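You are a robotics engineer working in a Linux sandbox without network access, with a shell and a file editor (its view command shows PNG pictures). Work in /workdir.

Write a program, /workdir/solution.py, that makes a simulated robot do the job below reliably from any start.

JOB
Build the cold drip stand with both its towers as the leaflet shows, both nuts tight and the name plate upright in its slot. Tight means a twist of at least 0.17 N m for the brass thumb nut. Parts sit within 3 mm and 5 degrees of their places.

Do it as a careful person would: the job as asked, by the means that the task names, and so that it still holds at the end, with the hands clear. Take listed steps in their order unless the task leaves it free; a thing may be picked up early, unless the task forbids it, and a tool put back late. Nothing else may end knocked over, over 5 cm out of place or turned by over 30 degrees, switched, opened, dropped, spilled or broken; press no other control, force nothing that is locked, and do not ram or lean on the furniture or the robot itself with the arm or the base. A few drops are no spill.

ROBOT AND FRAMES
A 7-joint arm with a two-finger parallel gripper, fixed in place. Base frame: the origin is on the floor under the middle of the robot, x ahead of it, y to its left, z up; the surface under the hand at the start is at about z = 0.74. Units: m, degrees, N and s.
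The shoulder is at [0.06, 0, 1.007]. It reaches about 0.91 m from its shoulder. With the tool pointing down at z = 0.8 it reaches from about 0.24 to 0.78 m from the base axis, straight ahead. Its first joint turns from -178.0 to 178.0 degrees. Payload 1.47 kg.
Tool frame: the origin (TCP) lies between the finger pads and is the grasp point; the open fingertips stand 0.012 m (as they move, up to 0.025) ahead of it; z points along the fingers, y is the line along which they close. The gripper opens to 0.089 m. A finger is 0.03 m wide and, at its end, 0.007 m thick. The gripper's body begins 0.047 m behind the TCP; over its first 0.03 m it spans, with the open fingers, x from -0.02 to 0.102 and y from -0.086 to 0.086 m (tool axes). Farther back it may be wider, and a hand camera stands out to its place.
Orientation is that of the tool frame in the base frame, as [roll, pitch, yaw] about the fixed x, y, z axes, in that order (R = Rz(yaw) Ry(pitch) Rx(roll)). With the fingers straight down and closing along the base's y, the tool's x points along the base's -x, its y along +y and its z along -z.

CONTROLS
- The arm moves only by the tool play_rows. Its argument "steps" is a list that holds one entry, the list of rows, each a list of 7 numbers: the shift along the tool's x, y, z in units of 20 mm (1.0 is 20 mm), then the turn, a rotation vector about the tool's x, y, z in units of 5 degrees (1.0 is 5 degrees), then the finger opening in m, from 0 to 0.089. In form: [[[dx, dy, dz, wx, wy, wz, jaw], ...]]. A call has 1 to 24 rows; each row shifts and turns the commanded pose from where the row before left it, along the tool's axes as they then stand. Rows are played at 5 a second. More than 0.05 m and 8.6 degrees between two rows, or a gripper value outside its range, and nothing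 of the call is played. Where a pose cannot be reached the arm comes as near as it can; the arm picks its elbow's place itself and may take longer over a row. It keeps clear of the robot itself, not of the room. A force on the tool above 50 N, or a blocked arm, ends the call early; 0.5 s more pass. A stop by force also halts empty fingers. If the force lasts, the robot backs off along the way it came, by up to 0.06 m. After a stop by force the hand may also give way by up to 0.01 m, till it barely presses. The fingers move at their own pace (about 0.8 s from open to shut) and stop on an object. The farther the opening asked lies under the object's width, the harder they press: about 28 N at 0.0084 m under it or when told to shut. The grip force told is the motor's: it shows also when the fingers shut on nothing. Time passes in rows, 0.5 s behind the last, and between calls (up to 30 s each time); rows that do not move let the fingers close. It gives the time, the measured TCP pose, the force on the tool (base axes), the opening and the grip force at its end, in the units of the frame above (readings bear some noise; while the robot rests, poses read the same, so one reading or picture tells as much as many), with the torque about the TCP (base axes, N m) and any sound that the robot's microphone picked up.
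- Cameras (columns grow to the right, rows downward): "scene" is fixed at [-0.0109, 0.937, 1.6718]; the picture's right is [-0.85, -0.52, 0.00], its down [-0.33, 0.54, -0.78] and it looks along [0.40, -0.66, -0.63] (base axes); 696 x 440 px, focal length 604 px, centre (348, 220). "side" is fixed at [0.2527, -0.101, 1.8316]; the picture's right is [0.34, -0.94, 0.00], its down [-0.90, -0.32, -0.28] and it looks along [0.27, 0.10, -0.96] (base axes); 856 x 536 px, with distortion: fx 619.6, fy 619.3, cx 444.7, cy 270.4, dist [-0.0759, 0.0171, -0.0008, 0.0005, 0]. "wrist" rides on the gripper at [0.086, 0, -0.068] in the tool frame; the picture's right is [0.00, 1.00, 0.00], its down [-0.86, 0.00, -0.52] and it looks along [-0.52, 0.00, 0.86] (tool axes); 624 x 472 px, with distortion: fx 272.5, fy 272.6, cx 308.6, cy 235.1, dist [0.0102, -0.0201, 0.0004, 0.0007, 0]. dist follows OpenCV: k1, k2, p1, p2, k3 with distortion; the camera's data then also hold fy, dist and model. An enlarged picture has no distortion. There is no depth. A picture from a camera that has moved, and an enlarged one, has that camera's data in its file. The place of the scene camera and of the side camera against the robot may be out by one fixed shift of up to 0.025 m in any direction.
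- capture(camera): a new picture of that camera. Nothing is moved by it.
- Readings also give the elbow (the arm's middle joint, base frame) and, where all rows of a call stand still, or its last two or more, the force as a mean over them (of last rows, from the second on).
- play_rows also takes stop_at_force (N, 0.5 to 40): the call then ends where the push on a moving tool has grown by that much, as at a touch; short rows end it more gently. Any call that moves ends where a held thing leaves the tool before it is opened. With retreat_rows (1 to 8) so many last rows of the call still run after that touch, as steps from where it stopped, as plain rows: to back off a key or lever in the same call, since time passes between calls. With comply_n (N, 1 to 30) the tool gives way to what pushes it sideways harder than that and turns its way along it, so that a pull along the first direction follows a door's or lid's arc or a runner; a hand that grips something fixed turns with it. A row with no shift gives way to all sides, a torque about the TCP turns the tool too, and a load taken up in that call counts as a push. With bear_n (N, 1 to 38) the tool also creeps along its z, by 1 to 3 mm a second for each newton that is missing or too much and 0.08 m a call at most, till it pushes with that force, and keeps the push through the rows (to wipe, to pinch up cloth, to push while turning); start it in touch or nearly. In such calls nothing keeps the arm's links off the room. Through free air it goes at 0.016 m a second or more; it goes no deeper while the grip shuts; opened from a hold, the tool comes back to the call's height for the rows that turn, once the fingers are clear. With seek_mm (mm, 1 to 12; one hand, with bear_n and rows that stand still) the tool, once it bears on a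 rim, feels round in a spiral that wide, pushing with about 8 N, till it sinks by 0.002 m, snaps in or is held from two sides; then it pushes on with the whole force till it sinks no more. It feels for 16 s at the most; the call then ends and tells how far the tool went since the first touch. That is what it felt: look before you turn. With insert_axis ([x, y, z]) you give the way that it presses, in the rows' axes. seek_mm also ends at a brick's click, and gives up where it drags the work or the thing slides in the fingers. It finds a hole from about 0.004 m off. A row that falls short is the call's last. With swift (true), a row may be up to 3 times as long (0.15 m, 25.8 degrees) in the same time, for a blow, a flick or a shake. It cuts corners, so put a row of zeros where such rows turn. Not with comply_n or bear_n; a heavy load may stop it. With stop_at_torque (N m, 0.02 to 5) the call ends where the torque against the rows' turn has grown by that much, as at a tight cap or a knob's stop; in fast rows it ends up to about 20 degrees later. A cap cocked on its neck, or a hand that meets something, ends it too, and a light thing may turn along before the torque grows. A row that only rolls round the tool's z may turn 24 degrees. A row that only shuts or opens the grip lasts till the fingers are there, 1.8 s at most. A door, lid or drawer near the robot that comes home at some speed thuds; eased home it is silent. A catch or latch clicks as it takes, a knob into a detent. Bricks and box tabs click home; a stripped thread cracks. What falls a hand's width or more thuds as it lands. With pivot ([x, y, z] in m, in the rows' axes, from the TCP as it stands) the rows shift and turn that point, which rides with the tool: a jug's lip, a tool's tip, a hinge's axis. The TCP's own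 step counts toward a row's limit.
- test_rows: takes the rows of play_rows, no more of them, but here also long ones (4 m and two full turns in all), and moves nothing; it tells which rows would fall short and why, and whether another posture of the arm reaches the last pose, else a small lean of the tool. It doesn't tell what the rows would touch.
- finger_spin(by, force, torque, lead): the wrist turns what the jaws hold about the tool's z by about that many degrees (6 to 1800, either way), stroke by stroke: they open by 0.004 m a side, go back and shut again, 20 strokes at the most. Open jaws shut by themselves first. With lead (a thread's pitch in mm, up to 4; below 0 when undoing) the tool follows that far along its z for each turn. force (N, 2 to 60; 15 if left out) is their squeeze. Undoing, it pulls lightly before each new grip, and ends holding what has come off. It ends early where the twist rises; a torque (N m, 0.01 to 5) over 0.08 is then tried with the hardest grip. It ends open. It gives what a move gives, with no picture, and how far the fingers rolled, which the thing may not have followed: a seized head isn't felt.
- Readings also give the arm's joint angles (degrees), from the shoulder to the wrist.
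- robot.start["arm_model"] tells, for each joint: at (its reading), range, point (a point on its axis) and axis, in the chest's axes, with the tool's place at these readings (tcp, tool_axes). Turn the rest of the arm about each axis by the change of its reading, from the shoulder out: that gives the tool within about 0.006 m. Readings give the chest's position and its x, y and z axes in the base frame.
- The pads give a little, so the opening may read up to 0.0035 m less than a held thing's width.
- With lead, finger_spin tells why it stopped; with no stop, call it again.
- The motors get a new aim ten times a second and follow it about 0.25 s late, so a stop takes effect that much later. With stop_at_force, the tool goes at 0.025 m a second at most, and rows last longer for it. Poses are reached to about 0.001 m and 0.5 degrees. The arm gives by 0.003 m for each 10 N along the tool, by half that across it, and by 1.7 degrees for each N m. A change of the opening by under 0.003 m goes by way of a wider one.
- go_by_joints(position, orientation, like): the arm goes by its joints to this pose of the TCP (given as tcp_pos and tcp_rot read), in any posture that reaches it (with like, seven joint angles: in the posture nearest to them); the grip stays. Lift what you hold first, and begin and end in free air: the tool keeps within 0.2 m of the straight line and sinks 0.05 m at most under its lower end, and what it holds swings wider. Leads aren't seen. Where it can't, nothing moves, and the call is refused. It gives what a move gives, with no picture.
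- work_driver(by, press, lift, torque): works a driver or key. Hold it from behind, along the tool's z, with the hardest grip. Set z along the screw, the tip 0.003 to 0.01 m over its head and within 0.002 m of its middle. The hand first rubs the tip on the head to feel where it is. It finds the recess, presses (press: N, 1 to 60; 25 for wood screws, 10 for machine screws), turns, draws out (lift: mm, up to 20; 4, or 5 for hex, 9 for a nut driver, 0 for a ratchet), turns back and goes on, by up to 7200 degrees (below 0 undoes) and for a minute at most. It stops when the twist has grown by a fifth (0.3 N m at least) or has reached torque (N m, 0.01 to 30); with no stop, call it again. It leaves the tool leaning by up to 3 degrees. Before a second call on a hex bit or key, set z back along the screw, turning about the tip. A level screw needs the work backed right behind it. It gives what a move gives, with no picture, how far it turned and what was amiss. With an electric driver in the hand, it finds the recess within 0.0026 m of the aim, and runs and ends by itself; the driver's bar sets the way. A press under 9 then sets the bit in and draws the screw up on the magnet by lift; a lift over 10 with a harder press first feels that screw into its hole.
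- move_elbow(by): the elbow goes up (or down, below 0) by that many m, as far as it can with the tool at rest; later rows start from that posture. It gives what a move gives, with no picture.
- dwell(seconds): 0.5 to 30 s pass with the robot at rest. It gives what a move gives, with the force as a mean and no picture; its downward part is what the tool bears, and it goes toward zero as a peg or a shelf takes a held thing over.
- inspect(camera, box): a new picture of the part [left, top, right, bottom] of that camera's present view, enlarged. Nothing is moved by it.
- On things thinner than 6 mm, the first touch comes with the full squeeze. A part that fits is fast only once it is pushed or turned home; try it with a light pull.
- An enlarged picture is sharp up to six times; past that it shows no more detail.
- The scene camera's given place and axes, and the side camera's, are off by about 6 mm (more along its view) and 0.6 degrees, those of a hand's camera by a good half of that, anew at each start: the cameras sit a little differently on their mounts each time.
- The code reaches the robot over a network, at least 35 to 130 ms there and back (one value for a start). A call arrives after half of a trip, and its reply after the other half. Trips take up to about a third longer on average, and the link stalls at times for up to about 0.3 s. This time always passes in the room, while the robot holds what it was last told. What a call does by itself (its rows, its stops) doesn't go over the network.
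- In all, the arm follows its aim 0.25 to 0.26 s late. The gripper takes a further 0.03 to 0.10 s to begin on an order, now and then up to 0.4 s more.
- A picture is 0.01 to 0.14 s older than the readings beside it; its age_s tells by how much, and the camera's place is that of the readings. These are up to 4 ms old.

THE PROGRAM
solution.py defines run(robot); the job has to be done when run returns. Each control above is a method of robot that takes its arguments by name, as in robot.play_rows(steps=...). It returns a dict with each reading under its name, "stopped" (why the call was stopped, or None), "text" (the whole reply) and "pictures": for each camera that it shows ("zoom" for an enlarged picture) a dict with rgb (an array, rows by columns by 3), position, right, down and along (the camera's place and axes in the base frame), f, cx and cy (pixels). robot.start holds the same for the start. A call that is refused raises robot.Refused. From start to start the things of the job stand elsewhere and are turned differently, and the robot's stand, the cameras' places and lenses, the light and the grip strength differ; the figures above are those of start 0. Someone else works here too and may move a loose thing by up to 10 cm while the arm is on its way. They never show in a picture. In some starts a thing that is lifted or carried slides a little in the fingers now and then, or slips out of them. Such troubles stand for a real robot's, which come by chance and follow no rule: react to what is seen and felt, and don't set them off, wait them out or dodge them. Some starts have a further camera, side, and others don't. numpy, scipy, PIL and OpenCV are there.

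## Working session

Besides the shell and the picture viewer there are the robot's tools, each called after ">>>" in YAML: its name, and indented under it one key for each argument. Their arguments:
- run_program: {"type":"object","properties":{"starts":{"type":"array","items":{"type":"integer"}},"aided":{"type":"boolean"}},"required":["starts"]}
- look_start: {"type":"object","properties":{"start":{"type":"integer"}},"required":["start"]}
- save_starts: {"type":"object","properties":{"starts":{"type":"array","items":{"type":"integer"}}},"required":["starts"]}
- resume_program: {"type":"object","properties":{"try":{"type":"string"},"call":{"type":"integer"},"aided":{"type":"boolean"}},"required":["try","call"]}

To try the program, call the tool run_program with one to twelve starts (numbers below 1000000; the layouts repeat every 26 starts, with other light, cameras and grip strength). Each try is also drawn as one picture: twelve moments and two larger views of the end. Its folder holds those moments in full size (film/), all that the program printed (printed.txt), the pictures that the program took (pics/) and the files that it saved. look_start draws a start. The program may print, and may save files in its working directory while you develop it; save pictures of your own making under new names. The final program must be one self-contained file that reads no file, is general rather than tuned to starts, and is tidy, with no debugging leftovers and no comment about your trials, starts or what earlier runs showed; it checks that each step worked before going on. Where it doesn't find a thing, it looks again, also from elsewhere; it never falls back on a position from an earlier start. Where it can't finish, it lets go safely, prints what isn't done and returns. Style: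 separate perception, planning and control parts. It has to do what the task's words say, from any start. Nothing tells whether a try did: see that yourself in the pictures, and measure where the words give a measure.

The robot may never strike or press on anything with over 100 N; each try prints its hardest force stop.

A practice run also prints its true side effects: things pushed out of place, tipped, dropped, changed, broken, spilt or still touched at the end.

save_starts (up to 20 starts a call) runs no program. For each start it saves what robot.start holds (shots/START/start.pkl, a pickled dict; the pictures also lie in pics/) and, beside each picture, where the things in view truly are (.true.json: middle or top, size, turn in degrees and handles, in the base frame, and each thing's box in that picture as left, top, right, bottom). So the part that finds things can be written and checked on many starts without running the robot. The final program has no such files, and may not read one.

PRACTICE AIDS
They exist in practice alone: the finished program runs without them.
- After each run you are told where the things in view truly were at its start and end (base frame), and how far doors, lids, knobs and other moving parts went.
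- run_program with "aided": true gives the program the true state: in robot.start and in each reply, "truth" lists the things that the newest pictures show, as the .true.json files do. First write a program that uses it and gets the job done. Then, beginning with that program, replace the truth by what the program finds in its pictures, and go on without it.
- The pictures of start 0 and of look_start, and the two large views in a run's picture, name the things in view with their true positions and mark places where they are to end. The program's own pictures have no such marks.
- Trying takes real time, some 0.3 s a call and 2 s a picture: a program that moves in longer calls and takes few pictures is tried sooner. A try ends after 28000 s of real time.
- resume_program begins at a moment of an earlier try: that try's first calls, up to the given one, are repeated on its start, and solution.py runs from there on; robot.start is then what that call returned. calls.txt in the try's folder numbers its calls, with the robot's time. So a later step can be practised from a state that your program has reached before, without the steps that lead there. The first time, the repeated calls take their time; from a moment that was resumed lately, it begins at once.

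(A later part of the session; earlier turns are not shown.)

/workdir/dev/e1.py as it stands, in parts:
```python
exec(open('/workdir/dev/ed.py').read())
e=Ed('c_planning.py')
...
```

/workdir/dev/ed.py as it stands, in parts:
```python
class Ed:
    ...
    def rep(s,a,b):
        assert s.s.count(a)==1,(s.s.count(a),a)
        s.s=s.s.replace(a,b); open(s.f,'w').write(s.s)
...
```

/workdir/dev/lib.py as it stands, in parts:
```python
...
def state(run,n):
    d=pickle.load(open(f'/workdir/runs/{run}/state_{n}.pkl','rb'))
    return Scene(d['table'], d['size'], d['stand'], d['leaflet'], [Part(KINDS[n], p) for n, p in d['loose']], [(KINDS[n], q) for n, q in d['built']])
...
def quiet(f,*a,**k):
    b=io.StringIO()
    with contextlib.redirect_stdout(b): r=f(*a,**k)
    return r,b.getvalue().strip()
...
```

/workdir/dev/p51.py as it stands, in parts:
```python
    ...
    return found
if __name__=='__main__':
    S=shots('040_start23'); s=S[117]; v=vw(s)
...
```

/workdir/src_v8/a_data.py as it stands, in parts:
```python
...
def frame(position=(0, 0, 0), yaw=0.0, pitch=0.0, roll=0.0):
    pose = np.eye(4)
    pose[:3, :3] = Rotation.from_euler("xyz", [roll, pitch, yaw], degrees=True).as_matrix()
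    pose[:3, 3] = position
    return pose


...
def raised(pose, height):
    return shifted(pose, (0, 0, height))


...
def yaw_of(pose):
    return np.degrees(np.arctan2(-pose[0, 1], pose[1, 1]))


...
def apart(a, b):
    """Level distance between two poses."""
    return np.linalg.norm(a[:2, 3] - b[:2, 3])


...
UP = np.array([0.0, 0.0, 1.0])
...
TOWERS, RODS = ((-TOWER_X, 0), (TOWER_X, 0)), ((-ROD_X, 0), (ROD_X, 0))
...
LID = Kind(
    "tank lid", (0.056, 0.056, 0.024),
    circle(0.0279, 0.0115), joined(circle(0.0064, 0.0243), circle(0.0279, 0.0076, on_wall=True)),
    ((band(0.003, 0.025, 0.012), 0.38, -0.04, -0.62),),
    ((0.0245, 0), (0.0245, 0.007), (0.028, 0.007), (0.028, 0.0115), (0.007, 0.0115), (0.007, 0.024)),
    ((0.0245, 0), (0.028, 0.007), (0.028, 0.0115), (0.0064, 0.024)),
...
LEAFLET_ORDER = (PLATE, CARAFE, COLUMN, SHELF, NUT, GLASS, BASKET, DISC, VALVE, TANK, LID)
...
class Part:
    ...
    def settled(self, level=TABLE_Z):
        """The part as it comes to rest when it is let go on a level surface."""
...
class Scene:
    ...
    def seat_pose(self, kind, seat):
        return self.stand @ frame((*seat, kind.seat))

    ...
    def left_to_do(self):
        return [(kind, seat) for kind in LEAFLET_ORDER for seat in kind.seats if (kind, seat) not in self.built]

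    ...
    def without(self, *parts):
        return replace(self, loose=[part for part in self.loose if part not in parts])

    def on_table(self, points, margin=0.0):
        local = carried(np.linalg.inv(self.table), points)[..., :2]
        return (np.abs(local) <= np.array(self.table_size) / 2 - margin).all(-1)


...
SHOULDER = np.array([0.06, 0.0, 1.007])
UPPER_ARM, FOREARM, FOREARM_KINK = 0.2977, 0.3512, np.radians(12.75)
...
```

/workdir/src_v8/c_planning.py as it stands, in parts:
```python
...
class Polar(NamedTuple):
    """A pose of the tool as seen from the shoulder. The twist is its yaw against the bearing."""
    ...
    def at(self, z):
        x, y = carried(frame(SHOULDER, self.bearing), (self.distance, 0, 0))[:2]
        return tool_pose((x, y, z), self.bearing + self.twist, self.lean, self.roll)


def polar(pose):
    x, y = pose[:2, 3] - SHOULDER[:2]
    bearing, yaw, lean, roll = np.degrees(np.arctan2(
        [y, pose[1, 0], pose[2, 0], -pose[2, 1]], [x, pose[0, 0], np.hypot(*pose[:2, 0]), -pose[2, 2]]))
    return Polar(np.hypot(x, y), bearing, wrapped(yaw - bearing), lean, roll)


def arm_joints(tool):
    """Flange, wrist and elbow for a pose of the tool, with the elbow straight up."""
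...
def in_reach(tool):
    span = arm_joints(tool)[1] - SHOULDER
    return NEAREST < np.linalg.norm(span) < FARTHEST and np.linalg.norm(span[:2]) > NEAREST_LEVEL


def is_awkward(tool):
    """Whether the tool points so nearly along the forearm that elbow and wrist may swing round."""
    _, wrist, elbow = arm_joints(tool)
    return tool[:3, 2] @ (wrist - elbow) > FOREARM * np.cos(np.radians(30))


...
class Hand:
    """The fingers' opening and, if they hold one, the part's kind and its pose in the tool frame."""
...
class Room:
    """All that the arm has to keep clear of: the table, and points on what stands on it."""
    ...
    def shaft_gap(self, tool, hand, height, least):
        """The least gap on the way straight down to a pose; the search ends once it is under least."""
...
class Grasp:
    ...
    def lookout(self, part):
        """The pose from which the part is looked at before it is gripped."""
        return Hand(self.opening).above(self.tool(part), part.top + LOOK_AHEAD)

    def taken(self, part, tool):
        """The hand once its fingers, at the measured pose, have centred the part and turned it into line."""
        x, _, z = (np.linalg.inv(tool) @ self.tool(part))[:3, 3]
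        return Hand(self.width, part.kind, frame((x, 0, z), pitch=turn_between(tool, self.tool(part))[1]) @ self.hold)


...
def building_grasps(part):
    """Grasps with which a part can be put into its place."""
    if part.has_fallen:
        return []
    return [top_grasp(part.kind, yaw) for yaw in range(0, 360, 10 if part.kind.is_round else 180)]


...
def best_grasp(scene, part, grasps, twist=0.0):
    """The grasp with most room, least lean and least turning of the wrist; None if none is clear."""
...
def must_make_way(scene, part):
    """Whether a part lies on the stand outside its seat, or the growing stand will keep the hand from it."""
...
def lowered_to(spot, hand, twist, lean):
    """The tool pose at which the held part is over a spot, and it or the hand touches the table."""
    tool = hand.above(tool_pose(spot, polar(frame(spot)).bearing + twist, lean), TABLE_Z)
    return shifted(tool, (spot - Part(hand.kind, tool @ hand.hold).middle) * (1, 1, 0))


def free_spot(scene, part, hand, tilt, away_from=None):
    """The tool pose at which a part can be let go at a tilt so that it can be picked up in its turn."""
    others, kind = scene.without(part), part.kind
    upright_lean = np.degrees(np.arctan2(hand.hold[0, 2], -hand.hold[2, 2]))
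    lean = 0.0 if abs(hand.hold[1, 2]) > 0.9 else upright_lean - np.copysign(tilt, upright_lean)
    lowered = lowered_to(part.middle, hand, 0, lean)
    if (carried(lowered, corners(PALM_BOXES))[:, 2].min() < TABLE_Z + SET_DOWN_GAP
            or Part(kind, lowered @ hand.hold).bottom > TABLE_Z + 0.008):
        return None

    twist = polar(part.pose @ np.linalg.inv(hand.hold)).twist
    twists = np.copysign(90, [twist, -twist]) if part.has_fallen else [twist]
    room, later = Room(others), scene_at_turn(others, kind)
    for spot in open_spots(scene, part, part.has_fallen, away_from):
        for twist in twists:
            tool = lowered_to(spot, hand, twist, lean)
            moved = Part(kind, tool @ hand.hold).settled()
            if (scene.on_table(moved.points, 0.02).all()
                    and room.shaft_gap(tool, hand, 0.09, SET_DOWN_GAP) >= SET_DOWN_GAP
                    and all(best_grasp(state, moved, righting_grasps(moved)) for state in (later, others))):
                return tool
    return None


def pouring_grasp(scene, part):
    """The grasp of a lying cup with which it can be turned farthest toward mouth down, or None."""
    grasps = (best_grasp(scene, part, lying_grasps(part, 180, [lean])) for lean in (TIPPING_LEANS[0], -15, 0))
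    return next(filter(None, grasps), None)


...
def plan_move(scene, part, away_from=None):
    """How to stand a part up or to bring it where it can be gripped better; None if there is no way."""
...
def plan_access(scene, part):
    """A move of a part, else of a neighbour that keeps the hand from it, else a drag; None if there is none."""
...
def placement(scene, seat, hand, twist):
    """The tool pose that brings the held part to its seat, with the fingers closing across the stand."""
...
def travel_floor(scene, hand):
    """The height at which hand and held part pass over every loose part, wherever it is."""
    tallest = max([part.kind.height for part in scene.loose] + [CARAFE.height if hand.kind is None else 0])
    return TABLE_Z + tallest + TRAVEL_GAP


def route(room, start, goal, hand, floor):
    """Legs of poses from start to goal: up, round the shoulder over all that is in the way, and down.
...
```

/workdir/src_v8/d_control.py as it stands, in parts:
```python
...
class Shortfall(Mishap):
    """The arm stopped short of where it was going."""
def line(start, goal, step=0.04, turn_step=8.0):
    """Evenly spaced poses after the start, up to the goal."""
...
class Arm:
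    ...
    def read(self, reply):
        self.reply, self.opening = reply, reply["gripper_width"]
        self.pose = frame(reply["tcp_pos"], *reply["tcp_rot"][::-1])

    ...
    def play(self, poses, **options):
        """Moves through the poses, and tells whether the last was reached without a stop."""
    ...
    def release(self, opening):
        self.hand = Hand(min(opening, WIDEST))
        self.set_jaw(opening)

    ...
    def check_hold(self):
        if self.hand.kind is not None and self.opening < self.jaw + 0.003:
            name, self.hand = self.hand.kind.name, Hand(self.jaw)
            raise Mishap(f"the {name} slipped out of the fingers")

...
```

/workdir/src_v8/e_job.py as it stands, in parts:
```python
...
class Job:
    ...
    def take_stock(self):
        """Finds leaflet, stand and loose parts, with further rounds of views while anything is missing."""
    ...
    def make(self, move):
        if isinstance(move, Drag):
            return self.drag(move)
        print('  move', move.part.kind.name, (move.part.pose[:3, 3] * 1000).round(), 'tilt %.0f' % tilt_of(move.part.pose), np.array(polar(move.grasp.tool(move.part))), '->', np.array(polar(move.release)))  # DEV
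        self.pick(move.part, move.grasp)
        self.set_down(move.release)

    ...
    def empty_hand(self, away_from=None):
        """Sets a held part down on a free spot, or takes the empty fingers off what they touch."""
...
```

```bash
cd /workdir; sed -n 1,273p src/c_planning.py
```

```text
# ======================================================================================
# Planning
# ======================================================================================

FINGER_PLAY = 0.016     # by how much the fingers open wider than a part to take it
RELEASE_PLAY = 0.012    # and to let it go
LOOK_AHEAD = 0.020      # from the hand's lowest point down to a part's top when it is looked at
GRASP_GAP, SET_DOWN_GAP, TRAVEL_GAP = 0.005, 0.008, 0.020
NEAREST, FARTHEST = 0.15, UPPER_ARM + FOREARM - 0.010     # from the shoulder to the wrist
NEAREST_LEVEL = 0.084
MOST_TWIST, MOST_ROLL = 160, 35
TIPPING_LEANS, TIPPING_GAP = (-28, 68), 0.010
RIGHTINGS = ((-28, 95), (-28, 80), (-15, 80), (-28, 65), (-15, 65))     # lean at the pick, and turn after it


class Polar(NamedTuple):
    """A pose of the tool as seen from the shoulder. The twist is its yaw against the bearing."""
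    distance: float
    bearing: float
    twist: float = 0.0
    lean: float = 0.0
    roll: float = 0.0

    def at(self, z):
        x, y = carried(frame(SHOULDER, self.bearing), (self.distance, 0, 0))[:2]
        return tool_pose((x, y, z), self.bearing + self.twist, self.lean, self.roll)


def polar(pose):
    x, y = pose[:2, 3] - SHOULDER[:2]
    bearing, yaw, lean, roll = np.degrees(np.arctan2(
        [y, pose[1, 0], pose[2, 0], -pose[2, 1]], [x, pose[0, 0], np.hypot(*pose[:2, 0]), -pose[2, 2]]))
    return Polar(np.hypot(x, y), bearing, wrapped(yaw - bearing), lean, roll)


def arm_joints(tool):
    """Flange, wrist and elbow for a pose of the tool, with the elbow straight up."""
    axis = tool[:3, 2]
    flange = tool[:3, 3] - WRIST_BACK * axis
    forearm = (flange - SHOULDER) * (1, 1, 0)
    for _ in range(3):
        aside = forearm - (forearm @ axis) * axis
        wrist = flange - WRIST_ASIDE * aside / np.linalg.norm(aside)
        span = wrist - SHOULDER
        level, length = np.hypot(*span[:2]), np.linalg.norm(span)
        outward = np.array([span[0], span[1], 0]) / level
        bend = np.arccos(np.clip((UPPER_ARM ** 2 + length ** 2 - FOREARM ** 2) / (2 * UPPER_ARM * length), -1, 1))
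        rise = np.arctan2(span[2], level) + bend
        elbow = SHOULDER + UPPER_ARM * (np.cos(rise) * outward + np.sin(rise) * UP)
        slope = np.arctan2(wrist[2] - elbow[2], (wrist - elbow) @ outward) - FOREARM_KINK
        forearm = np.cos(slope) * outward + np.sin(slope) * UP
    return flange, wrist, elbow


def in_reach(tool):
    span = arm_joints(tool)[1] - SHOULDER
    return NEAREST < np.linalg.norm(span) < FARTHEST and np.linalg.norm(span[:2]) > NEAREST_LEVEL


def is_awkward(tool):
    """Whether the tool points so nearly along the forearm that elbow and wrist may swing round."""
    _, wrist, elbow = arm_joints(tool)
    return tool[:3, 2] @ (wrist - elbow) > FOREARM * np.cos(np.radians(30))


def drawn_in(way, z):
    """A polar pose at a height, drawn toward the shoulder as far as is needed to reach it."""
    while way.distance > 0.4 and not in_reach(way.at(z)):
        way = way._replace(distance=way.distance - 0.004)
    return way.at(z)


@dataclass
class Hand:
    """The fingers' opening and, if they hold one, the part's kind and its pose in the tool frame."""
    opening: float
    kind: Kind = None
    hold: np.ndarray = None

    def hang(self, tool):
        """How far the lowest point of hand and held part lies under the TCP."""
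        points = corners(np.r_[finger_boxes(self.opening), PALM_BOXES])
        if self.kind is not None:
            points = np.r_[points, Part(self.kind, self.hold).points]
        return -(points @ tool[2, :3]).min()

    def above(self, tool, z):
        """The pose moved up or down until its lowest point is at a height."""
        return raised(tool, z + self.hang(tool) - tool[2, 3])


def box_gap(points, boxes):
    """The least distance of points in the tool frame from boxes or their mirrors."""
    points = np.abs(points) * (0, 1, 0) + points * (1, 0, 1)
    outside = np.maximum(np.maximum(boxes[:, 0] - points[:, None], points[:, None] - boxes[:, 1]), 0)
    return np.sqrt(np.einsum("ijk,ijk->ij", outside, outside).min(initial=1))


class Room:
    """All that the arm has to keep clear of: the table, and points on what stands on it."""

    def __init__(self, scene, level=TABLE_Z):
        """The fingers may come right down to what lies at the level or under it."""
        self.points = scene.points().astype(np.float32)
        self.points[self.points[:, 2] < level + 0.002, 2] -= GRASP_GAP

    def gap(self, tool, hand):
        """The least distance of hand, arm and held part from the room, less what each must keep extra."""
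        local = (self.points - tool[:3, 3].astype(np.float32)) @ tool[:3, :3].astype(np.float32)
        local = local[(np.abs(local) < (0.18, 0.14, 0.22)).all(1)]
        gaps = [box_gap(local, finger_boxes(hand.opening)), box_gap(local, PALM_BOXES) - 0.004,
                carried(tool, corners(PALM_BOXES))[:, 2].min() - TABLE_Z]
        if hand.kind is not None:
            gaps.append(Part(hand.kind, hand.hold).gap_to(local).min(initial=1))
        flange, wrist, elbow = arm_joints(tool)
        neck = tool[:3, 3] - 0.17 * tool[:3, 2]
        strut = wrist + STRUT_ASIDE * np.cross(tool[:3, 2], flange - wrist) / WRIST_ASIDE
        fork = wrist + STRUT_LENGTH * (elbow - wrist) / FOREARM
        high = self.points[self.points[:, 2] > min(wrist[2], neck[2]) - 0.15]
        links = (neck, flange, 0.050), (flange, wrist, 0.060), (wrist, elbow, 0.065), (strut, fork, 0.055)
        for start, end, radius in links:
            share = np.clip((high - start) @ (end - start) / np.sum((end - start) ** 2), 0, 1)
            distances = np.linalg.norm(high - start - share[:, None] * (end - start), axis=1)
            gaps.append(distances.min(initial=start[2] - TABLE_Z) - radius)
        return min(gaps)

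    def shaft_gap(self, tool, hand, height, least):
        """The least gap on the way straight down to a pose; the search ends once it is under least."""
        gap = np.inf
        for rise in spaced(0, height, 0.03):
            pose = raised(tool, rise)
            gap = min(gap, self.gap(pose, hand) if in_reach(pose) else -1)
            if gap < least:
                break
        return gap


@dataclass(eq=False)
class Grasp:
    """The pose of a part in the tool frame, and its width between the pads."""
    hold: np.ndarray
    width: float

    @property
    def opening(self):
        return min(WIDEST, self.width + FINGER_PLAY)

    def tool(self, part):
        return part.pose @ np.linalg.inv(self.hold)

    def lookout(self, part):
        """The pose from which the part is looked at before it is gripped."""
        return Hand(self.opening).above(self.tool(part), part.top + LOOK_AHEAD)

    def taken(self, part, tool):
        """The hand once its fingers, at the measured pose, have centred the part and turned it into line."""
        x, _, z = (np.linalg.inv(tool) @ self.tool(part))[:3, 3]
        return Hand(self.width, part.kind, frame((x, 0, z), pitch=turn_between(tool, self.tool(part))[1]) @ self.hold)


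def reach_down(point, yaw, lean, width):
    """The tool pose whose pads reach down to a point. With a lean, it lies toward their lower corner."""
    pose, tip = tool_pose((0, 0, 0), yaw, lean), fingertip(width)
    x, y, _ = carried(pose, (-PAD_HALF_WIDTH * np.clip(lean / 50, -1, 1), 0, tip))
    drop = tip * np.cos(np.radians(lean)) + PAD_HALF_WIDTH * abs(np.sin(np.radians(lean)))
    return shifted(pose, np.add(point, (-x, -y, drop)))


def top_grasp(kind, yaw, lean=0.0, width=None, bite=None):
    """A grasp of an upright part, with the yaw and the lean in the part's frame."""
    width, bite = width or kind.width, bite or kind.bite
    return Grasp(np.linalg.inv(reach_down((0, 0, kind.height - bite), yaw, lean, width)), width)


def building_grasps(part):
    """Grasps with which a part can be put into its place."""
    if part.has_fallen:
        return []
    return [top_grasp(part.kind, yaw) for yaw in range(0, 360, 10 if part.kind.is_round else 180)]


def lying_grasps(part, turn, leans, spins=(0,)):
    """Grasps round the waist of a fallen part, with the camera turned from the side of its top.

    A spin swings the hand round the part's axis, so that one finger comes nearer to the table.
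    """
    kind, (low, high) = part.kind, part.kind.waist
    x, y, _ = part.pose[:3, 2]
    if not kind.is_round:
        x, y, _ = np.cross(UP, part.pose[:3, 0]) * np.copysign(1, np.cross(UP, part.pose[:3, 0]) @ (x, y, 0))
    grasps = []
    for lean, height, spin in lattice(leans, [(low + high) / 2, high if tilt_of(part.pose) < 135 else low], spins):
        waist, width = carried(part.pose, (0, 0, height)), kind.width_at(height)
        dip = (width + 2 * FINGER_PLAY) / 2 * abs(np.sin(np.radians(spin))) * np.hypot(x, y)
        bite = min(0.010, waist[2] - max(part.bottom, TABLE_Z) - 0.002 - dip)
        tool = reach_down(waist - (0, 0, bite), np.degrees(np.arctan2(y, x)) + turn, lean, width)
        if bite > 0.002:
            grasps.append(Grasp(np.linalg.inv(tool) @ part.pose @ frame(yaw=spin), width))
    return grasps


def end_grasps(part):
    """Grasps of a fallen part between its foot and its top, from any side of its axis."""
    kind = part.kind
    if kind.height > WIDEST - RELEASE_PLAY:
        return []
    reach = frame((0, 0, -fingertip(kind.height) + 0.003))
    return [Grasp(np.linalg.inv(frame((0, 0, kind.height / 2), spin, roll=roll) @ reach), kind.height)
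            for spin in range(0, 360, 5) for roll in (90, -90)]


def righting_grasps(part):
    """Grasps that bring a part a step nearer to its place."""
    return lying_grasps(part, 0, [RIGHTINGS[0][0]]) if part.has_fallen else building_grasps(part)


def moving_grasps(part):
    """Grasps that only serve to move a part on the table."""
    kind = part.kind
    if part.has_fallen:
        leans = (0, 15, -15, 30, -30, 45, 55)
        spins = (0, 8, -8, 16, -16, 24, -24, 30, -30) if kind.is_round else (0,)
        return lying_grasps(part, 0, leans, spins) + lying_grasps(part, 180, leans, spins) + end_grasps(part)
    if kind.is_round:
        ways = [(polar(part.pose).bearing - yaw_of(part.pose) + twist, kind.width) for twist in range(-150, 165, 15)]
    else:
        ways = [(0, kind.width), (180, kind.width), (90, kind.span), (270, kind.span)]
    return [top_grasp(kind, yaw, lean, width, kind.deep_bite)
            for lean in (0, 10, -10, 20, -20, 25, -25, 30, -30, 38, 44, 50, 55) for yaw, width in ways]


def best_grasp(scene, part, grasps, twist=0.0):
    """The grasp with most room, least lean and least turning of the wrist; None if none is clear."""
    room, best, least_cost = Room(scene.without(part), part.bottom), None, np.inf
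    for grasp in grasps:
        tool = grasp.tool(part)
        way = polar(tool)
        cost = abs(way.lean) / 15 + abs(way.roll) / 8 + abs(way.twist - twist) / 120
        if cost >= least_cost or abs(way.roll) > MOST_ROLL or abs(way.twist) > MOST_TWIST:
            continue
        if (Hand(grasp.opening).hang(tool) > tool[2, 3] - TABLE_Z
                or box_gap(Part(part.kind, grasp.hold).points, PALM_BOXES) < 0.003):
            continue
        gap = room.shaft_gap(tool, Hand(grasp.opening), grasp.lookout(part)[2, 3] - tool[2, 3] + 0.02, GRASP_GAP)
        cost += 200 * max(0.0, 0.022 - gap) + 2 * is_awkward(tool)
        if gap >= GRASP_GAP and cost < least_cost:
            best, least_cost = grasp, cost
    return best


def scene_at_turn(scene, kind):
    """The scene as it will be when the last part of a kind is fetched."""
    earlier = LEAFLET_ORDER[:LEAFLET_ORDER.index(kind)]
    built = [(other, seat) for other in earlier for seat in other.seats]
    built += [(kind, seat) for seat in kind.seats if len(kind.seats) > 1]
    return replace(scene, built=built, loose=[part for part in scene.loose if part.kind not in earlier])


def must_make_way(scene, part):
    """Whether a part lies on the stand outside its seat, or the growing stand will keep the hand from it."""
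    if part.is_on_stand or scene.base().gap_to(part.points).min() < 0.002:
        return part is not scene.landed(*scene.left_to_do()[0])
    if scene.base().gap_to(part.middle) > 0.22 and polar(part.pose).distance < polar(scene.stand).distance:
        return False
    later = scene_at_turn(scene, part.kind)
    if best_grasp(later, part, building_grasps(part)):
        return False
    grasps = moving_grasps(part)
    now, then = (best_grasp(state, part, grasps) for state in (replace(later, built=scene.built), later))
    return now is not None and then is not now
```

```bash
cd /workdir; python3 - <<'E'
import re,glob
for f in sorted(glob.glob('runs/0[1-4]*/printed.txt')):
    L=open(f).read().split('\n')
    for i,l in enumerate(L):
        if l.startswith('  move') and 'tilt 0' in l:
            m=re.findall(r'\[([^\]]*)\]',l)
            try: a=[float(x) for x in m[1].split()]; b=[float(x) for x in m[2].split()]
            except: continue
            if abs(a[3])<10 or not re.search('runs/0(22|31|40)',f): continue
            js=[]
            for x in L[i+1:i+22]:
                g=re.search(r'^   (\w+) .*J3 (\S+) J5 (\S+) J6 (\S+)',x)
                if g: js.append((g[1],int(g[2]),int(g[3]),int(g[4])))
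                if g and g[1]=='rise_over' : break
            js=js[:11]
            if not js: continue
            tr=[j for j in js if j[0]=='travel'][:3]
            print(f[5:17].strip('/p'),l.split()[2][:6],'r%.2f tw%.0f ln%.0f -> r%.2f db%.0f'%(a[0],a[2],a[3],b[0],b[1]-a[1]),'|',' '.join('%d/%d/%d'%j[1:] for j in tr),'| maxJ3',max(abs(j[1]) for j in js),'minJ6',min(j[3] for j in js))
E
sed -n 321,396p src/c_planning.py
```

```text
040_start11 [705. r0.76 tw-30 ln20 -> r0.67 db4 | -3/-11/49 -4/-16/31 4/-3/65 | maxJ3 4 minJ6 28
040_start11 glass r0.75 tw0 ln20 -> r0.68 db1 | -13/14/42 -12/14/26 -13/11/67 | maxJ3 13 minJ6 24
040_start11 glass r0.77 tw0 ln20 -> r0.68 db-3 | 4/-4/46 3/-4/26 5/-4/67 | maxJ3 5 minJ6 23
040_start11 disc r0.22 tw0 ln-10 -> r0.31 db-7 | -28/-16/46 -33/-4/42 -25/-6/92 | maxJ3 33 minJ6 31
040_start14 basket r0.76 tw0 ln20 -> r0.68 db3 | 6/-6/40 6/-8/25 7/-6/64 | maxJ3 7 minJ6 23
040_start142 nut r0.64 tw15 ln10 -> r0.61 db-21 | -1/5/38 -6/11/35 18/-8/55 | maxJ3 18 minJ6 32
040_start142 tank r0.78 tw-30 ln25 -> r0.67 db2 | -34/-10/92 14/-6/43 -1/-17/47 | maxJ3 34 minJ6 23
040_start150 glass r0.77 tw-30 ln20 -> r0.67 db-11 | 0/-13/53 -1/-13/53 -5/-15/31 | maxJ3 5 minJ6 29
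040_start150 glass r0.71 tw0 ln10 -> r0.67 db0 | -6/6/53 -6/6/53 -6/6/43 | maxJ3 6 minJ6 40
040_start150 tank r0.74 tw0 ln10 -> r0.68 db-1 | 20/-20/60 21/-20/44 20/-17/68 | maxJ3 21 minJ6 42
040_start23 [ r0.74 tw0 ln10 -> r0.67 db8 | 14/-14/61 17/-16/44 17/-14/67 | maxJ3 18 minJ6 42
040_start23 glass r0.75 tw0 ln10 -> r0.66 db-9 | 35/-5/93 -18/18/63 -21/20/43 | maxJ3 35 minJ6 40
040_start9 [ r0.73 tw0 ln10 -> r0.68 db-1 | -13/12/58 -13/12/58 -13/13/44 | maxJ3 15 minJ6 42
040_start9 [ r0.75 tw0 ln20 -> r0.67 db2 | -4/4/43 -4/4/30 -5/4/72 | maxJ3 5 minJ6 27
040_start9 valve r0.79 tw0 ln20 -> r0.67 db2 | -3/3/50 -3/3/49 -2/3/23 | maxJ3 3 minJ6 20
040_start9 tank r0.84 tw-15 ln38 -> r0.67 db8 | -13/-2/28 -23/-6/-2 -7/6/65 | maxJ3 24 minJ6 -6
    """The grasp of a lying cup with which it can be turned farthest toward mouth down, or None."""
    grasps = (best_grasp(scene, part, lying_grasps(part, 180, [lean])) for lean in (TIPPING_LEANS[0], -15, 0))
    return next(filter(None, grasps), None)


def plan_tipping(scene, part, hand):
    """Tool poses that tip a held part over, just above a free spot; None if there is no room for that."""
    room, twist = Room(scene.without(part)), polar(part.pose @ np.linalg.inv(hand.hold)).twist
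    for spot in open_spots(scene, part, True):
        for side in np.copysign(90, [twist, -twist]):
            poses = [raised(lowered_to(spot, hand, side, lean), TIPPING_GAP) for lean in spaced(*TIPPING_LEANS, 8)]
            if all(room.shaft_gap(pose, hand, 0.09, SET_DOWN_GAP) >= SET_DOWN_GAP for pose in poses):
                return poses
    return None


@dataclass
class Move:
    """A part, its grasp, and the tool pose at which it is set down."""
    part: Part
    grasp: Grasp
    release: np.ndarray


def plan_move(scene, part, away_from=None):
    """How to stand a part up or to bring it where it can be gripped better; None if there is no way."""
    tilt = tilt_of(part.pose) if part.has_fallen else 0.0
    ways = [(lying_grasps(part, 0, [lean]), max(0.0, tilt - turn)) for lean, turn in RIGHTINGS
            if part.has_fallen and part.kind.rest_tilt(max(0.0, tilt - turn)) < max(1, tilt - 30)]
    for grasps, tilt_after in ways + [(moving_grasps(part), tilt)]:
        grasp = best_grasp(scene, part, grasps)
        if grasp is not None:
            release = free_spot(scene, part, Hand(grasp.opening, part.kind, grasp.hold), tilt_after, away_from)
            if release is not None:
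                return Move(part, grasp, release)
    return None


@dataclass
class Drag:
    """A part, the tool pose at which the shut fingers bear on its top, and the shift by which they draw it."""
    part: Part
    touch: np.ndarray
    shift: np.ndarray


def touch_pose(point, yaw, lean):
    """The tool pose at which the lowest edge of the shut fingertips lies on a point."""
    pose = tool_pose((0, 0, 0), yaw, lean)
    return shifted(pose, point - carried(pose, (-PAD_HALF_WIDTH * np.sign(lean), 0, fingertip(0.0))))


def touch_for(room, part, shift):
    """A tool pose on a part's top from which the hand has room to follow a shift, or None."""
    crest = part.points[part.points[:, 2] > part.top - 0.0015]
    middle, front = crest.mean(0), crest[(crest @ shift).argmax()]
    for lead, lean, twist in lattice((0, 0.6), (0, 15, -15, 30, -30, 42, 52), range(-150, 165, 30)):
        point = middle + lead * (front - middle)
        tool = touch_pose(point, polar(frame(point)).bearing + twist, lean)
        if (box_gap(carried(np.linalg.inv(tool), part.points), PALM_BOXES) > GRASP_GAP
                and all(not is_awkward(pose) and room.shaft_gap(pose, Hand(0.0), 0.05, GRASP_GAP) >= GRASP_GAP
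                        for pose in (tool, shifted(tool, shift)))):
            return tool
    return None


def plan_drag(scene, part):
    """How to draw a part along the table to where it can be gripped; None if there is no way.

    Of the fallen parts, slim ones slide best along their axis, and wide ones roll best across it.
    """
    others, (x, y, _) = scene.without(part), part.pose[:3, 2]
    room, hard_way = Room(others), (x, y, 0) if part.kind.size[0] > 0.05 else (-y, x, 0)
    directions = carried(frame(yaw=np.degrees(np.arctan2(y, x))), ring_points(1, 0, 8))
    shifts = [length * way for length in (0.03, 0.06, 0.09) for way in directions]
    for shift in sorted(shifts, key=lambda s: np.linalg.norm(s) + 0.1 * abs(s @ hard_way) / np.linalg.norm(s)):
```

```bash
cd /workdir; cat build.py; sed -n 20,60p dev/hooks.py; grep -n "^class Scene" -A62 src/a_data.py | grep -n "def \|: " | head -30; grep -n "^TOWERS\|^UPPER_ARM\|^WRIST_BACK\|FOREARM_KINK" src/a_data.py; sed -n '/^LID = /,/^LEAFLET_ORDER/p' src/a_data.py
```

```text
"""build.py | build.py dev [state=FILE] [extra=FILE] [spin=1]"""
import sys,glob,re
text=''.join(open(f).read() for f in sorted(glob.glob('/workdir/src/[a-e]_*.py')))
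opt=dict(a.split('=') for a in sys.argv[2:])
if len(sys.argv)>1 and sys.argv[1]=='dev':
    text+=open('/workdir/dev/hooks.py').read()
    if 'state' in opt:
        text+='DEV_STATE = %r\nDEV_RESUME = %r\n'%([open(f,'rb').read() for f in opt['state'].split(',')],'mishap' if 'state_m' in opt['state'] else 'step')
    if 'stop' in opt: text+='DEV_STOP = [%s]\n'%opt['stop']
    if 'spin' in opt: text+='DEV_SKIP = False\n'
    if 'extra' in opt: text+=open(opt['extra']).read()
else:
    text=''.join(l for l in text.splitlines(True) if not l.rstrip().endswith('# DEV'))
compile(text,'solution.py','exec')
open('/workdir/solution.py','w').write(text)
                open('state_%s.pkl' % name, 'wb'))
DEV_MISHAPS = []
def dev_mishap(job, step, mishap):
    DEV_MISHAPS.append(step); dev_save(job, 'm%d' % len(DEV_MISHAPS))
    print('!! mishap m%d t %.1f' % (len(DEV_MISHAPS), job.arm.reply['t']))
    if (str(mishap).startswith('no ') or 'reached' in str(mishap)) and DEV_MISHAPS.count(step) > 2: raise mishap
def _wrap():
    install, stock, clear, init = Job.install, Job.take_stock, Job.clear_the_way, Job.__init__
    def _install(job, kind, seat):
        n = len(job.scene.built)
        print('== step', n, kind.name, 't', job.arm.reply['t'], 'cpu %.0f' % time.process_time()); dev_save(job, '%d%s' % (n, 'r' * sum(step == (kind, seat) for step in DEV_MISHAPS)))
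        if DEV_STOP[0] == 0: raise RuntimeError('test over')
        install(job, kind, seat); DEV_STOP[0] -= 1
    def _init(job, robot):
        if DEV_STATE is None: return init(job, robot)
        d = min((pickle.loads(x) for x in DEV_STATE), key=lambda d: abs(d['t'] - robot.start['t']) + 1000 * np.linalg.norm(d['tool'][:3, 3] - robot.start['tcp_pos'])); K = {k.name: k for k in LEAFLET_ORDER}; K[None] = None
        job.arm = Arm(robot); job.off_centre = d.get('off', {})
        job.scene = Scene(d['table'], d['size'], d['stand'], d['leaflet'], [Part(K[n], p) for n, p in d['loose']], [(K[n], q) for n, q in d['built']])
        o, k, h = d.get('hand', (d['jaw'], None, None))
        job.arm.mount.error = d['mount']; job.arm.aim = Aim(d['aim']); job.arm.jaw = d['jaw']; job.arm.hand = Hand(o, K[k], h)
        job.skip = DEV_RESUME
    def _stock(job):
        if getattr(job, 'skip', None) == 'step': return
        if getattr(job, 'skip', None) == 'mishap': job.skip = None; job.empty_hand()
        stock(job)
    def _clear(job):
        if getattr(job, 'skip', None) == 'step': job.skip = None; return
        clear(job)
    Job.install, Job.take_stock, Job.clear_the_way, Job.__init__ = _install, _stock, _clear, _init
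_wrap()
3:386-    table: np.ndarray
4:387-    table_size: tuple
5:388-    stand: np.ndarray = None
6:389-    leaflet: np.ndarray = None
7:390-    loose: list = field(default_factory=list)
8:391-    built: list = field(default_factory=list)   # (kind, seat) of what sits on the stand
10:393-    def seat_pose(self, kind, seat):
13:396-    def base(self):
16:399-    def built_parts(self):
19:402-    def left_to_do(self):
22:405-    def missing(self):
27:410-    def known(self):
30:413-    def points(self):
35:418-    def gap_round(self, part):
40:423-    def boards(self):
44:427-    def landed(self, kind, seat):
49:432-    def without(self, *parts):
52:435-    def on_table(self, points, margin=0.0):
139:TOWERS, RODS = ((-TOWER_X, 0), (TOWER_X, 0)), ((-ROD_X, 0), (ROD_X, 0))
445:UPPER_ARM, FOREARM, FOREARM_KINK = 0.2977, 0.3512, np.radians(12.75)
446:WRIST_BACK, WRIST_ASIDE = 0.247, 0.076
LID = Kind(
    "tank lid", (0.056, 0.056, 0.024),
    circle(0.0279, 0.0115), joined(circle(0.0064, 0.0243), circle(0.0279, 0.0076, on_wall=True)),
    ((band(0.003, 0.025, 0.012), 0.38, -0.04, -0.62),),
    ((0.0245, 0), (0.0245, 0.007), (0.028, 0.007), (0.028, 0.0115), (0.007, 0.0115), (0.007, 0.024)),
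    ((0.0245, 0), (0.028, 0.007), (0.028, 0.0115), (0.0064, 0.024)),
    width=0.016, bite=0.010, deep_bite=0.010, seats=TOWERS, entry=0.260, seat=0.253)
LEAFLET_ORDER = (PLATE, CARAFE, COLUMN, SHELF, NUT, GLASS, BASKET, DISC, VALVE, TANK, LID)
```

```bash
cd /workdir; cat > dev/p54.py <<'E'
exec(open('/workdir/dev/lib.py').read())
V,nums,sc=quiet(first_scene,'041_start164',164)[0]
mount=V[nums[0]].mount
print(sc.stand[:3,3],yaw_of(sc.stand),mount.error*1000,[sc.seat_pose(LID,s)[:3,3] for s in TOWERS])
allb=[(k,s) for k in LEAFLET_ORDER for s in k.seats]
sc.built=allb[:-1]; sc.loose=[Part(LID,frame((.338,.783,.74)))]
tool=V[513].tool
pickle.dump(dict(table=sc.table,size=sc.table_size,stand=sc.stand,leaflet=sc.leaflet,loose=[(p.kind.name,p.pose) for p in sc.loose],built=[(k.name,q) for k,q in sc.built],
  off={TOWERS[1]:np.zeros(3)},mount=mount.error,aim=tool,jaw=.028,t=925.0,tool=tool),open('/workdir/runs/041_start164/state_20.pkl','wb'))
m=plan_access(sc,sc.loose[0]); print(np.array(polar(m.grasp.tool(m.part))),np.array(polar(m.release)),m.release[:3,3])
def bend(tool):
    _,w,e=arm_joints(tool); d=(w-e)/np.linalg.norm(w-e); out=(w-SHOULDER)*(1,1,0); out/=np.linalg.norm(out)
    sl=np.arctan2(d[2],d@out)-FOREARM_KINK; f=np.cos(sl)*out+np.sin(sl)*UP
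    return np.degrees(np.arccos(f@tool[:3,2])), np.degrees(np.arccos(d@tool[:3,2]))
for r,ln in ((.83,38),(.76,20),(.67,10),(.67,20),(.67,25),(.67,30),(.67,38),(.67,50),(.6,38),(.5,38)):
    print(r,ln,' '.join('tw%d: %.0f/%.0f%s'%(tw,*bend(Polar(r,0,tw,ln).at(.77)),'' if in_reach(Polar(r,0,tw,ln).at(.77)) else 'X') for tw in (0,15,30,45,60,90)))
E
python3 dev/p54.py
```

```text
[0.42 0.38 0.74] -44.951950441654205 [-3.07  0.06 -2.76  0.86  1.48  2.26  1.18] [array([0.39, 0.41, 0.99]), array([0.45, 0.35, 0.99])]
[ 0.83 70.45  0.   30.   -0.  ] [ 0.67 71.21  0.   30.   -0.  ] [0.28 0.63 0.78]
0.83 38 tw0: 17/29 tw15: 22/34 tw30: 36/47X tw45: 53/63X tw60: 64/74X tw90: 84/94X
0.76 20 tw0: 35/48 tw15: 37/49 tw30: 42/55 tw45: 51/63 tw60: 64/77X tw90: 80/92X
0.67 10 tw0: 38/50 tw15: 38/51 tw30: 41/53 tw45: 44/56 tw60: 48/61 tw90: 58/70
0.67 20 tw0: 20/33 tw15: 22/34 tw30: 27/39 tw45: 35/46 tw60: 43/55 tw90: 61/73
0.67 25 tw0: 11/24 tw15: 15/27 tw30: 22/34 tw45: 32/43 tw60: 42/53 tw90: 64/75
0.67 30 tw0: 2/15 tw15: 9/19 tw30: 19/29 tw45: 30/40 tw60: 42/52 tw90: 67/78
0.67 38 tw0: 11/1 tw15: 12/10 tw30: 19/24 tw45: 31/38 tw60: 44/52 tw90: 72/82
0.67 50 tw0: 7/6 tw15: 16/10 tw30: 26/25 tw45: 38/40 tw60: 50/55 tw90: 81/90
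0.6 38 tw0: 20/7 tw15: 14/7 tw30: 19/20 tw45: 29/34 tw60: 40/47 tw90: 64/73
0.5 38 tw0: 6/7 tw15: 13/7 tw30: 20/19 tw45: 29/31 tw60: 38/43 tw90: 56/66
```

```bash
cd /workdir; cat dev/p41.py; python3 - <<'E'
exec(open('/workdir/dev/ed.py').read())
e=Ed('c_planning.py')
e.rep('''    twists = np.copysign(90, [twist, -twist]) if part.has_fallen else [twist]
''','''    twists = [twist] * (not part.has_fallen) + list(np.copysign(90, [twist, -twist]))
    if DEV_OLD: twists = twists[:2] if part.has_fallen else twists[:1]  # DEV
''')
e.rep('''            tool = lowered_to(spot, hand, twist, lean)
            moved = Part(kind, tool @ hand.hold).settled()
            if (scene.on_table(moved.points, 0.02).all()
''','''            tool = lowered_to(spot, hand, twist, lean)
            moved = Part(kind, tool @ hand.hold).settled()
            if (scene.on_table(moved.points, 0.02).all() and not is_awkward(tool)
                    or DEV_OLD and scene.on_table(moved.points, 0.02).all()) and (True  # DEV
''')
E
grep -n "DEV_SKIP" dev/hooks.py src/*.py | head -4
```

```text
exec(open('/workdir/dev/lib.py').read())
if sys.argv[1]=='old': STRUT_ASIDE=0.0
lay={}
for run in sorted(os.listdir('/workdir/runs')):
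    if run[:3]>='015' and run[:3] not in('016','018','019','020','023') and os.path.exists(f'/workdir/runs/{run}/state_0.pkl'):
        try: sc=state(run,'0')
        except Exception: continue
        if len(sc.loose)==20: lay.setdefault(int(run[9:])%26,run)
def do(sc,mv):
    sc.loose.remove(mv.part); sc.loose.append(Part(mv.part.kind,mv.release@mv.grasp.hold).settled())
out=[]
for n,run in sorted(lay.items()):
    sc=state(run,'0'); pre=acc=0; bad=''; tool=Polar(.4,0).at(1.1)
    for p in list(sc.loose):
        mv=plan_move(sc,p) if must_make_way(sc,p) else None
        if mv: do(sc,mv); pre+=1
    for kind,seat in sc.left_to_do():
        sp=sc.seat_pose(kind,seat)
        for _ in range(8):
            parts=sorted((p for p in sc.loose if p.kind is kind),key=lambda p:apart(p.pose,sp))
            g=next(((p,g) for p in parts if (g:=best_grasp(sc,p,building_grasps(p),polar(tool).twist))),None)
            if g: break
            mv=next(filter(None,(plan_access(sc,p) for p in parts)),None)
            if not mv: break
            do(sc,mv); acc+=1
        if not g: bad=kind.name; break
        p,g=g; h=Hand(g.opening)
        if route(Room(sc),tool,g.lookout(p),h,travel_floor(sc,h)) is None: bad+=' route1'
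        sc.loose.remove(p); h=g.taken(p,g.tool(p)); tool=placement(sc,raised(sp,kind.entry-kind.seat+.022),h,polar(g.tool(p)).twist)
        if route(Room(sc),g.lookout(p),tool,h,travel_floor(sc,h)) is None: bad+=' route2'
        sc.built.append((kind,seat))
    out.append('%d:%d+%d%s'%(n,pre,acc,bad))
print(sys.argv[1],' '.join(out))
dev/hooks.py:4:DEV_CALLS, DEV_STATE, DEV_SKIP, DEV_STOP = [0], None, True, [99]
src/e_job.py:338:        if DEV_SKIP: return arm.release(NUT.width + RELEASE_PLAY)  # DEV
src/e_job.py:370:        if DEV_SKIP and kind is NUT: return  # DEV
```

```bash
cd /workdir; cp src_v8/c_planning.py src/c_planning.py; python3 - <<'E'
exec(open('/workdir/dev/ed.py').read())
e=Ed('c_planning.py')
e.rep('''    twists = np.copysign(90, [twist, -twist]) if part.has_fallen else [twist]
''','''    sideways = list(np.copysign(90, [twist, -twist]))
    twists = sideways if part.has_fallen else [twist] + sideways
''')
e.rep('''            if (scene.on_table(moved.points, 0.02).all()
                    and room.shaft_gap(tool, hand, 0.09''','''            if (scene.on_table(moved.points, 0.02).all() and not is_awkward(tool)
                    and room.shaft_gap(tool, hand, 0.09''')
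E
cat > dev/p55.py <<'E'
import sys
exec(open('/workdir/dev/lib.py').read())
if sys.argv[1]=='old':
    t=open('/workdir/src_v8/c_planning.py').read(); exec(t[t.index('def free_spot'):t.index('def pouring_grasp')])
def bend(tool):
    _,w,e=arm_joints(tool); d=(w-e)/np.linalg.norm(w-e); out=(w-SHOULDER)*(1,1,0); out/=np.linalg.norm(out)
    sl=np.arctan2(d[2],d@out)-FOREARM_KINK; f=np.cos(sl)*out+np.sin(sl)*UP
    return min(np.degrees(np.arccos(f@tool[:3,2])), max(0,np.degrees(np.arccos(d@tool[:3,2]))-12.7))
def least(legs): return min(bend(p) for leg in legs for a,b in zip(leg,leg[1:]) for p in line(a,b,.02))
def mvb(sc,mv):
    h=mv.grasp.taken(mv.part,mv.grasp.tool(mv.part)); o=sc.without(mv.part)
    legs=route(Room(o),mv.grasp.lookout(mv.part),raised(mv.release,.025),h,travel_floor(o,h))
    a,b=polar(mv.grasp.tool(mv.part)),polar(mv.release)
    return None if legs is None else (bend(mv.grasp.tool(mv.part)),least(legs),bend(mv.release),a,b)
if __name__=='__main__':
  lay={}
  for run in sorted(os.listdir('/workdir/runs')):
    if run[:3]>='015' and run[:3] not in('016','018','019','020','023') and os.path.exists(f'/workdir/runs/{run}/state_0.pkl'):
        try: sc=state(run,'0')
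        except Exception: continue
        if len(sc.loose)==20: lay.setdefault(int(run[9:])%26,run)
  B=[]
  def do(sc,mv):
    B.append((n,len(sc.built),mv.part.kind.name,mvb(sc,mv)))
    sc.loose.remove(mv.part); sc.loose.append(Part(mv.part.kind,mv.release@mv.grasp.hold).settled())
  out=[]
  for n,run in sorted(lay.items()):
    sc=state(run,'0'); pre=acc=0; bad=''; tool=Polar(.4,0).at(1.1)
    for p in list(sc.loose):
        mv=plan_move(sc,p) if must_make_way(sc,p) else None
        if mv: do(sc,mv); pre+=1
    for kind,seat in sc.left_to_do():
        sp=sc.seat_pose(kind,seat)
        for _ in range(8):
            parts=sorted((p for p in sc.loose if p.kind is kind),key=lambda p:apart(p.pose,sp))
            g=next(((p,g) for p in parts if (g:=best_grasp(sc,p,building_grasps(p),polar(tool).twist))),None)
            if g: break
            mv=next(filter(None,(plan_access(sc,p) for p in parts)),None)
            if not mv: break
            do(sc,mv); acc+=1
        if not g: bad=kind.name; break
        p,g=g; h=Hand(g.opening)
        sc.loose.remove(p); h=g.taken(p,g.tool(p)); tool=placement(sc,raised(sp,kind.entry-kind.seat+.022),h,polar(g.tool(p)).twist)
        sc.built.append((kind,seat))
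    out.append('%d:%d+%d%s'%(n,pre,acc,bad))
  print(sys.argv[1],' '.join(out)); print(len(B),'moves; no route',sum(b[3] is None for b in B))
  for n,k,name,b in B:
    if b and min(b[:3])<19: print(' L%d step%d %s bends %.0f %.0f %.0f'%(n,k,name.split()[-1],*b[:3]),'r%.2f tw%.0f ln%.0f -> r%.2f tw%.0f'%(b[3][0],b[3][2],b[3][3],b[4][0],b[4][2]))
E
(python3 dev/p55.py old > /tmp/old.txt &  python3 dev/p55.py new > /tmp/new.txt; wait); cat /tmp/old.txt /tmp/new.txt
```

```text
old 0:0+2 1:1+2 2:0+4 3:1+2 4:0+1 5:1+5 6:1+1 7:0+4 8:0+5 9:0+4 10:1+1 11:1+3 12:0+1 13:0+4 14:0+1 15:1+5 16:1+1 17:0+5 18:0+3 19:0+3 20:0+4 21:0+1 22:0+3 23:0+2 24:0+4 25:0+0
79 moves; no route 0
 L1 step17 tank bends 37 16 13 r0.80 tw0 ln25 -> r0.67 tw0
 L2 step4 column bends 34 18 16 r0.82 tw-30 ln38 -> r0.67 tw-30
 L2 step9 glass bends 24 0 0 r0.85 tw0 ln38 -> r0.66 tw0
 L3 step0 glass bends 12 0 0 r0.86 tw-15 ln50 -> r0.67 tw-15
 L5 step2 carafe bends 39 21 18 r0.77 tw0 ln20 -> r0.63 tw0
 L7 step11 basket bends 37 10 6 r0.80 tw0 ln25 -> r0.62 tw0
 L7 step17 tank bends 28 7 4 r0.81 tw0 ln30 -> r0.68 tw0
 L8 step19 lid bends 21 0 0 r0.82 tw15 ln38 -> r0.67 tw15
 L9 step17 tank bends 25 1 0 r0.84 tw-15 ln38 -> r0.67 tw-15
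 L13 step0 plate bends 0 0 0 r0.45 tw17 ln25 -> r0.42 tw17
 L13 step17 tank bends 22 0 0 r0.84 tw0 ln38 -> r0.68 tw0
 L15 step9 glass bends 15 0 0 r0.86 tw0 ln44 -> r0.66 tw0
 L17 step2 carafe bends 34 7 5 r0.82 tw0 ln30 -> r0.67 tw0
 L17 step9 glass bends 31 8 5 r0.82 tw0 ln30 -> r0.67 tw0
 L17 step17 tank bends 6 0 0 r0.86 tw0 ln50 -> r0.67 tw0
 L18 step19 lid bends 36 15 13 r0.80 tw0 ln25 -> r0.67 tw0
 L19 step2 carafe bends 37 12 9 r0.80 tw0 ln25 -> r0.63 tw0
 L20 step19 lid bends 31 6 4 r0.82 tw0 ln30 -> r0.67 tw0
 L21 step13 disc bends 37 13 10 r0.81 tw0 ln25 -> r0.66 tw0
 L22 step15 valve bends 5 0 0 r0.86 tw0 ln50 -> r0.67 tw0
new 0:0+2 1:1+2 2:0+4 3:1+2 4:0+1 5:1+5 6:1+1 7:0+4 8:0+5 9:0+4 10:1+1 11:1+3 12:0+1 13:0+4 14:0+1 15:1+5 16:1+1 17:0+5 18:0+3 19:0+3 20:0+4 21:0+1 22:0+3 23:0+2 24:0+4 25:0+0
79 moves; no route 0
 L3 step0 glass bends 12 16 81 r0.86 tw-15 ln50 -> r0.68 tw-91
 L5 step2 carafe bends 39 21 18 r0.77 tw0 ln20 -> r0.63 tw0
 L8 step19 lid bends 21 12 73 r0.82 tw15 ln38 -> r0.68 tw-91
 L13 step0 plate bends 0 5 39 r0.45 tw17 ln25 -> r0.42 tw90
 L15 step9 glass bends 15 17 75 r0.86 tw0 ln44 -> r0.67 tw90
 L17 step17 tank bends 6 6 79 r0.86 tw0 ln50 -> r0.67 tw-91
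 L22 step15 valve bends 5 5 79 r0.86 tw0 ln50 -> r0.68 tw91
```

```bash
cd /workdir; python3 - <<'E'
import re,glob
out=[]
for f in sorted(glob.glob('runs/0[234]*/printed.txt')):
    L=open(f).read().split('\n')
    for i,l in enumerate(L):
        if l.startswith('  move'):
            m=re.findall(r'\[([^\]]*)\]',l+L[i+1]+L[i+2])
            try: a=[float(x) for x in m[1].split()]; b=[float(x) for x in m[2].split()]
            except: continue
            if len(b)<4 or abs(b[3])<24: continue
            js=[]
            for x in L[i+1:i+25]:
                g=re.search(r'^   (\w+) .*J3 (\S+) J5 (\S+) J6 (\S+)',x)
                if g: js.append((g[1],int(g[2]),int(g[3]),int(g[4])))
                if g and g[1]=='set_jaw' and sum(j[0]=='set_jaw' for j in js)==2: break
            if sum(j[0]=='set_jaw' for j in js)<2: continue
            out.append((abs(abs(b[2])-90)<5,b[3],'r%.2f tw%.0f ln%.0f: %d/%d/%d'%(b[0],b[2],b[3],*js[-1][1:])))
for t in (False,True): print(t,' | '.join(o[2] for o in sorted(out) if o[0]==t)[:2300])
E
cat > dev/x13.py <<'E'

# far moves only, with the elbow logged along the way
def _fine(arm, legs):
    poses = []
    for leg in legs:
        if len(leg) > 2 or not np.allclose(leg[0], leg[1], atol=0.001):
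            poses += [pose for a, b in zip(leg, leg[1:]) for pose in line(a, b)] + [leg[-1]]
    poses = poses or [legs[-1][-1]]
    n = 4 if FINE[0] else 24
    for i in range(0, len(poses), n):
        arrived = arm.play(poses[i:i + n])
        if FINE[0]:
            e = np.array(arm.reply['elbow']) - arm_joints(arm.pose)[2]
            print('      elbow off %.0f dz %.0f' % (np.linalg.norm(e) * 1000, e[2] * 1000), np.array(polar(arm.pose)), 'held' if arm.hand.kind else '')
        if not arrived: break
    arm.check_hold()
    if not arrived: raise Shortfall('short')
FINE = [False]
Arm.travel = _fine
def _build(job):
    job.take_stock()
    sc = job.scene
    far = [p for p in sc.loose if polar(p.pose).distance > 0.795]
    FINE[0] = True
    for part in sorted(far, key=lambda p: -polar(p.pose).distance):
        move = plan_move(sc, part)
        if move is None: print('no move', part.kind.name); continue
        try: job.make(move)
        except Mishap as m: print('mishap', m); job.empty_hand(); break
    FINE[0] = False
Job.build = _build
E
python3 build.py dev extra=dev/x13.py
```

```text
False r0.67 tw-30 ln25: -5/-25/23 | r0.67 tw-15 ln38: -23/-6/-6 | r0.66 tw15 ln44: 27/-6/-15
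True r0.51 tw-93 ln52: 5/17/69 | r0.52 tw92 ln52: -1/52/72 | r0.53 tw92 ln52: 27/33/62 | r0.54 tw-92 ln52: -4/-48/71 | r0.54 tw-93 ln52: -7/-47/70 | r0.55 tw-92 ln52: -18/-39/66 | r0.60 tw92 ln52: 31/25/66 | r0.62 tw92 ln52: 37/17/68 | r0.38 tw92 ln55: -31/60/80 | r0.45 tw92 ln55: -44/71/92 | r0.48 tw92 ln55: -16/60/80 | r0.56 tw92 ln55: 11/45/73 | r0.59 tw-92 ln55: -33/-27/67 | r0.59 tw92 ln55: 30/29/69 | r0.52 tw-92 ln62: -25/-39/69 | r0.53 tw92 ln62: 1/55/81 | r0.57 tw-92 ln62: -21/-42/79 | r0.48 tw-92 ln65: -23/-42/72 | r0.61 tw91 ln65: 64/-4/72
```

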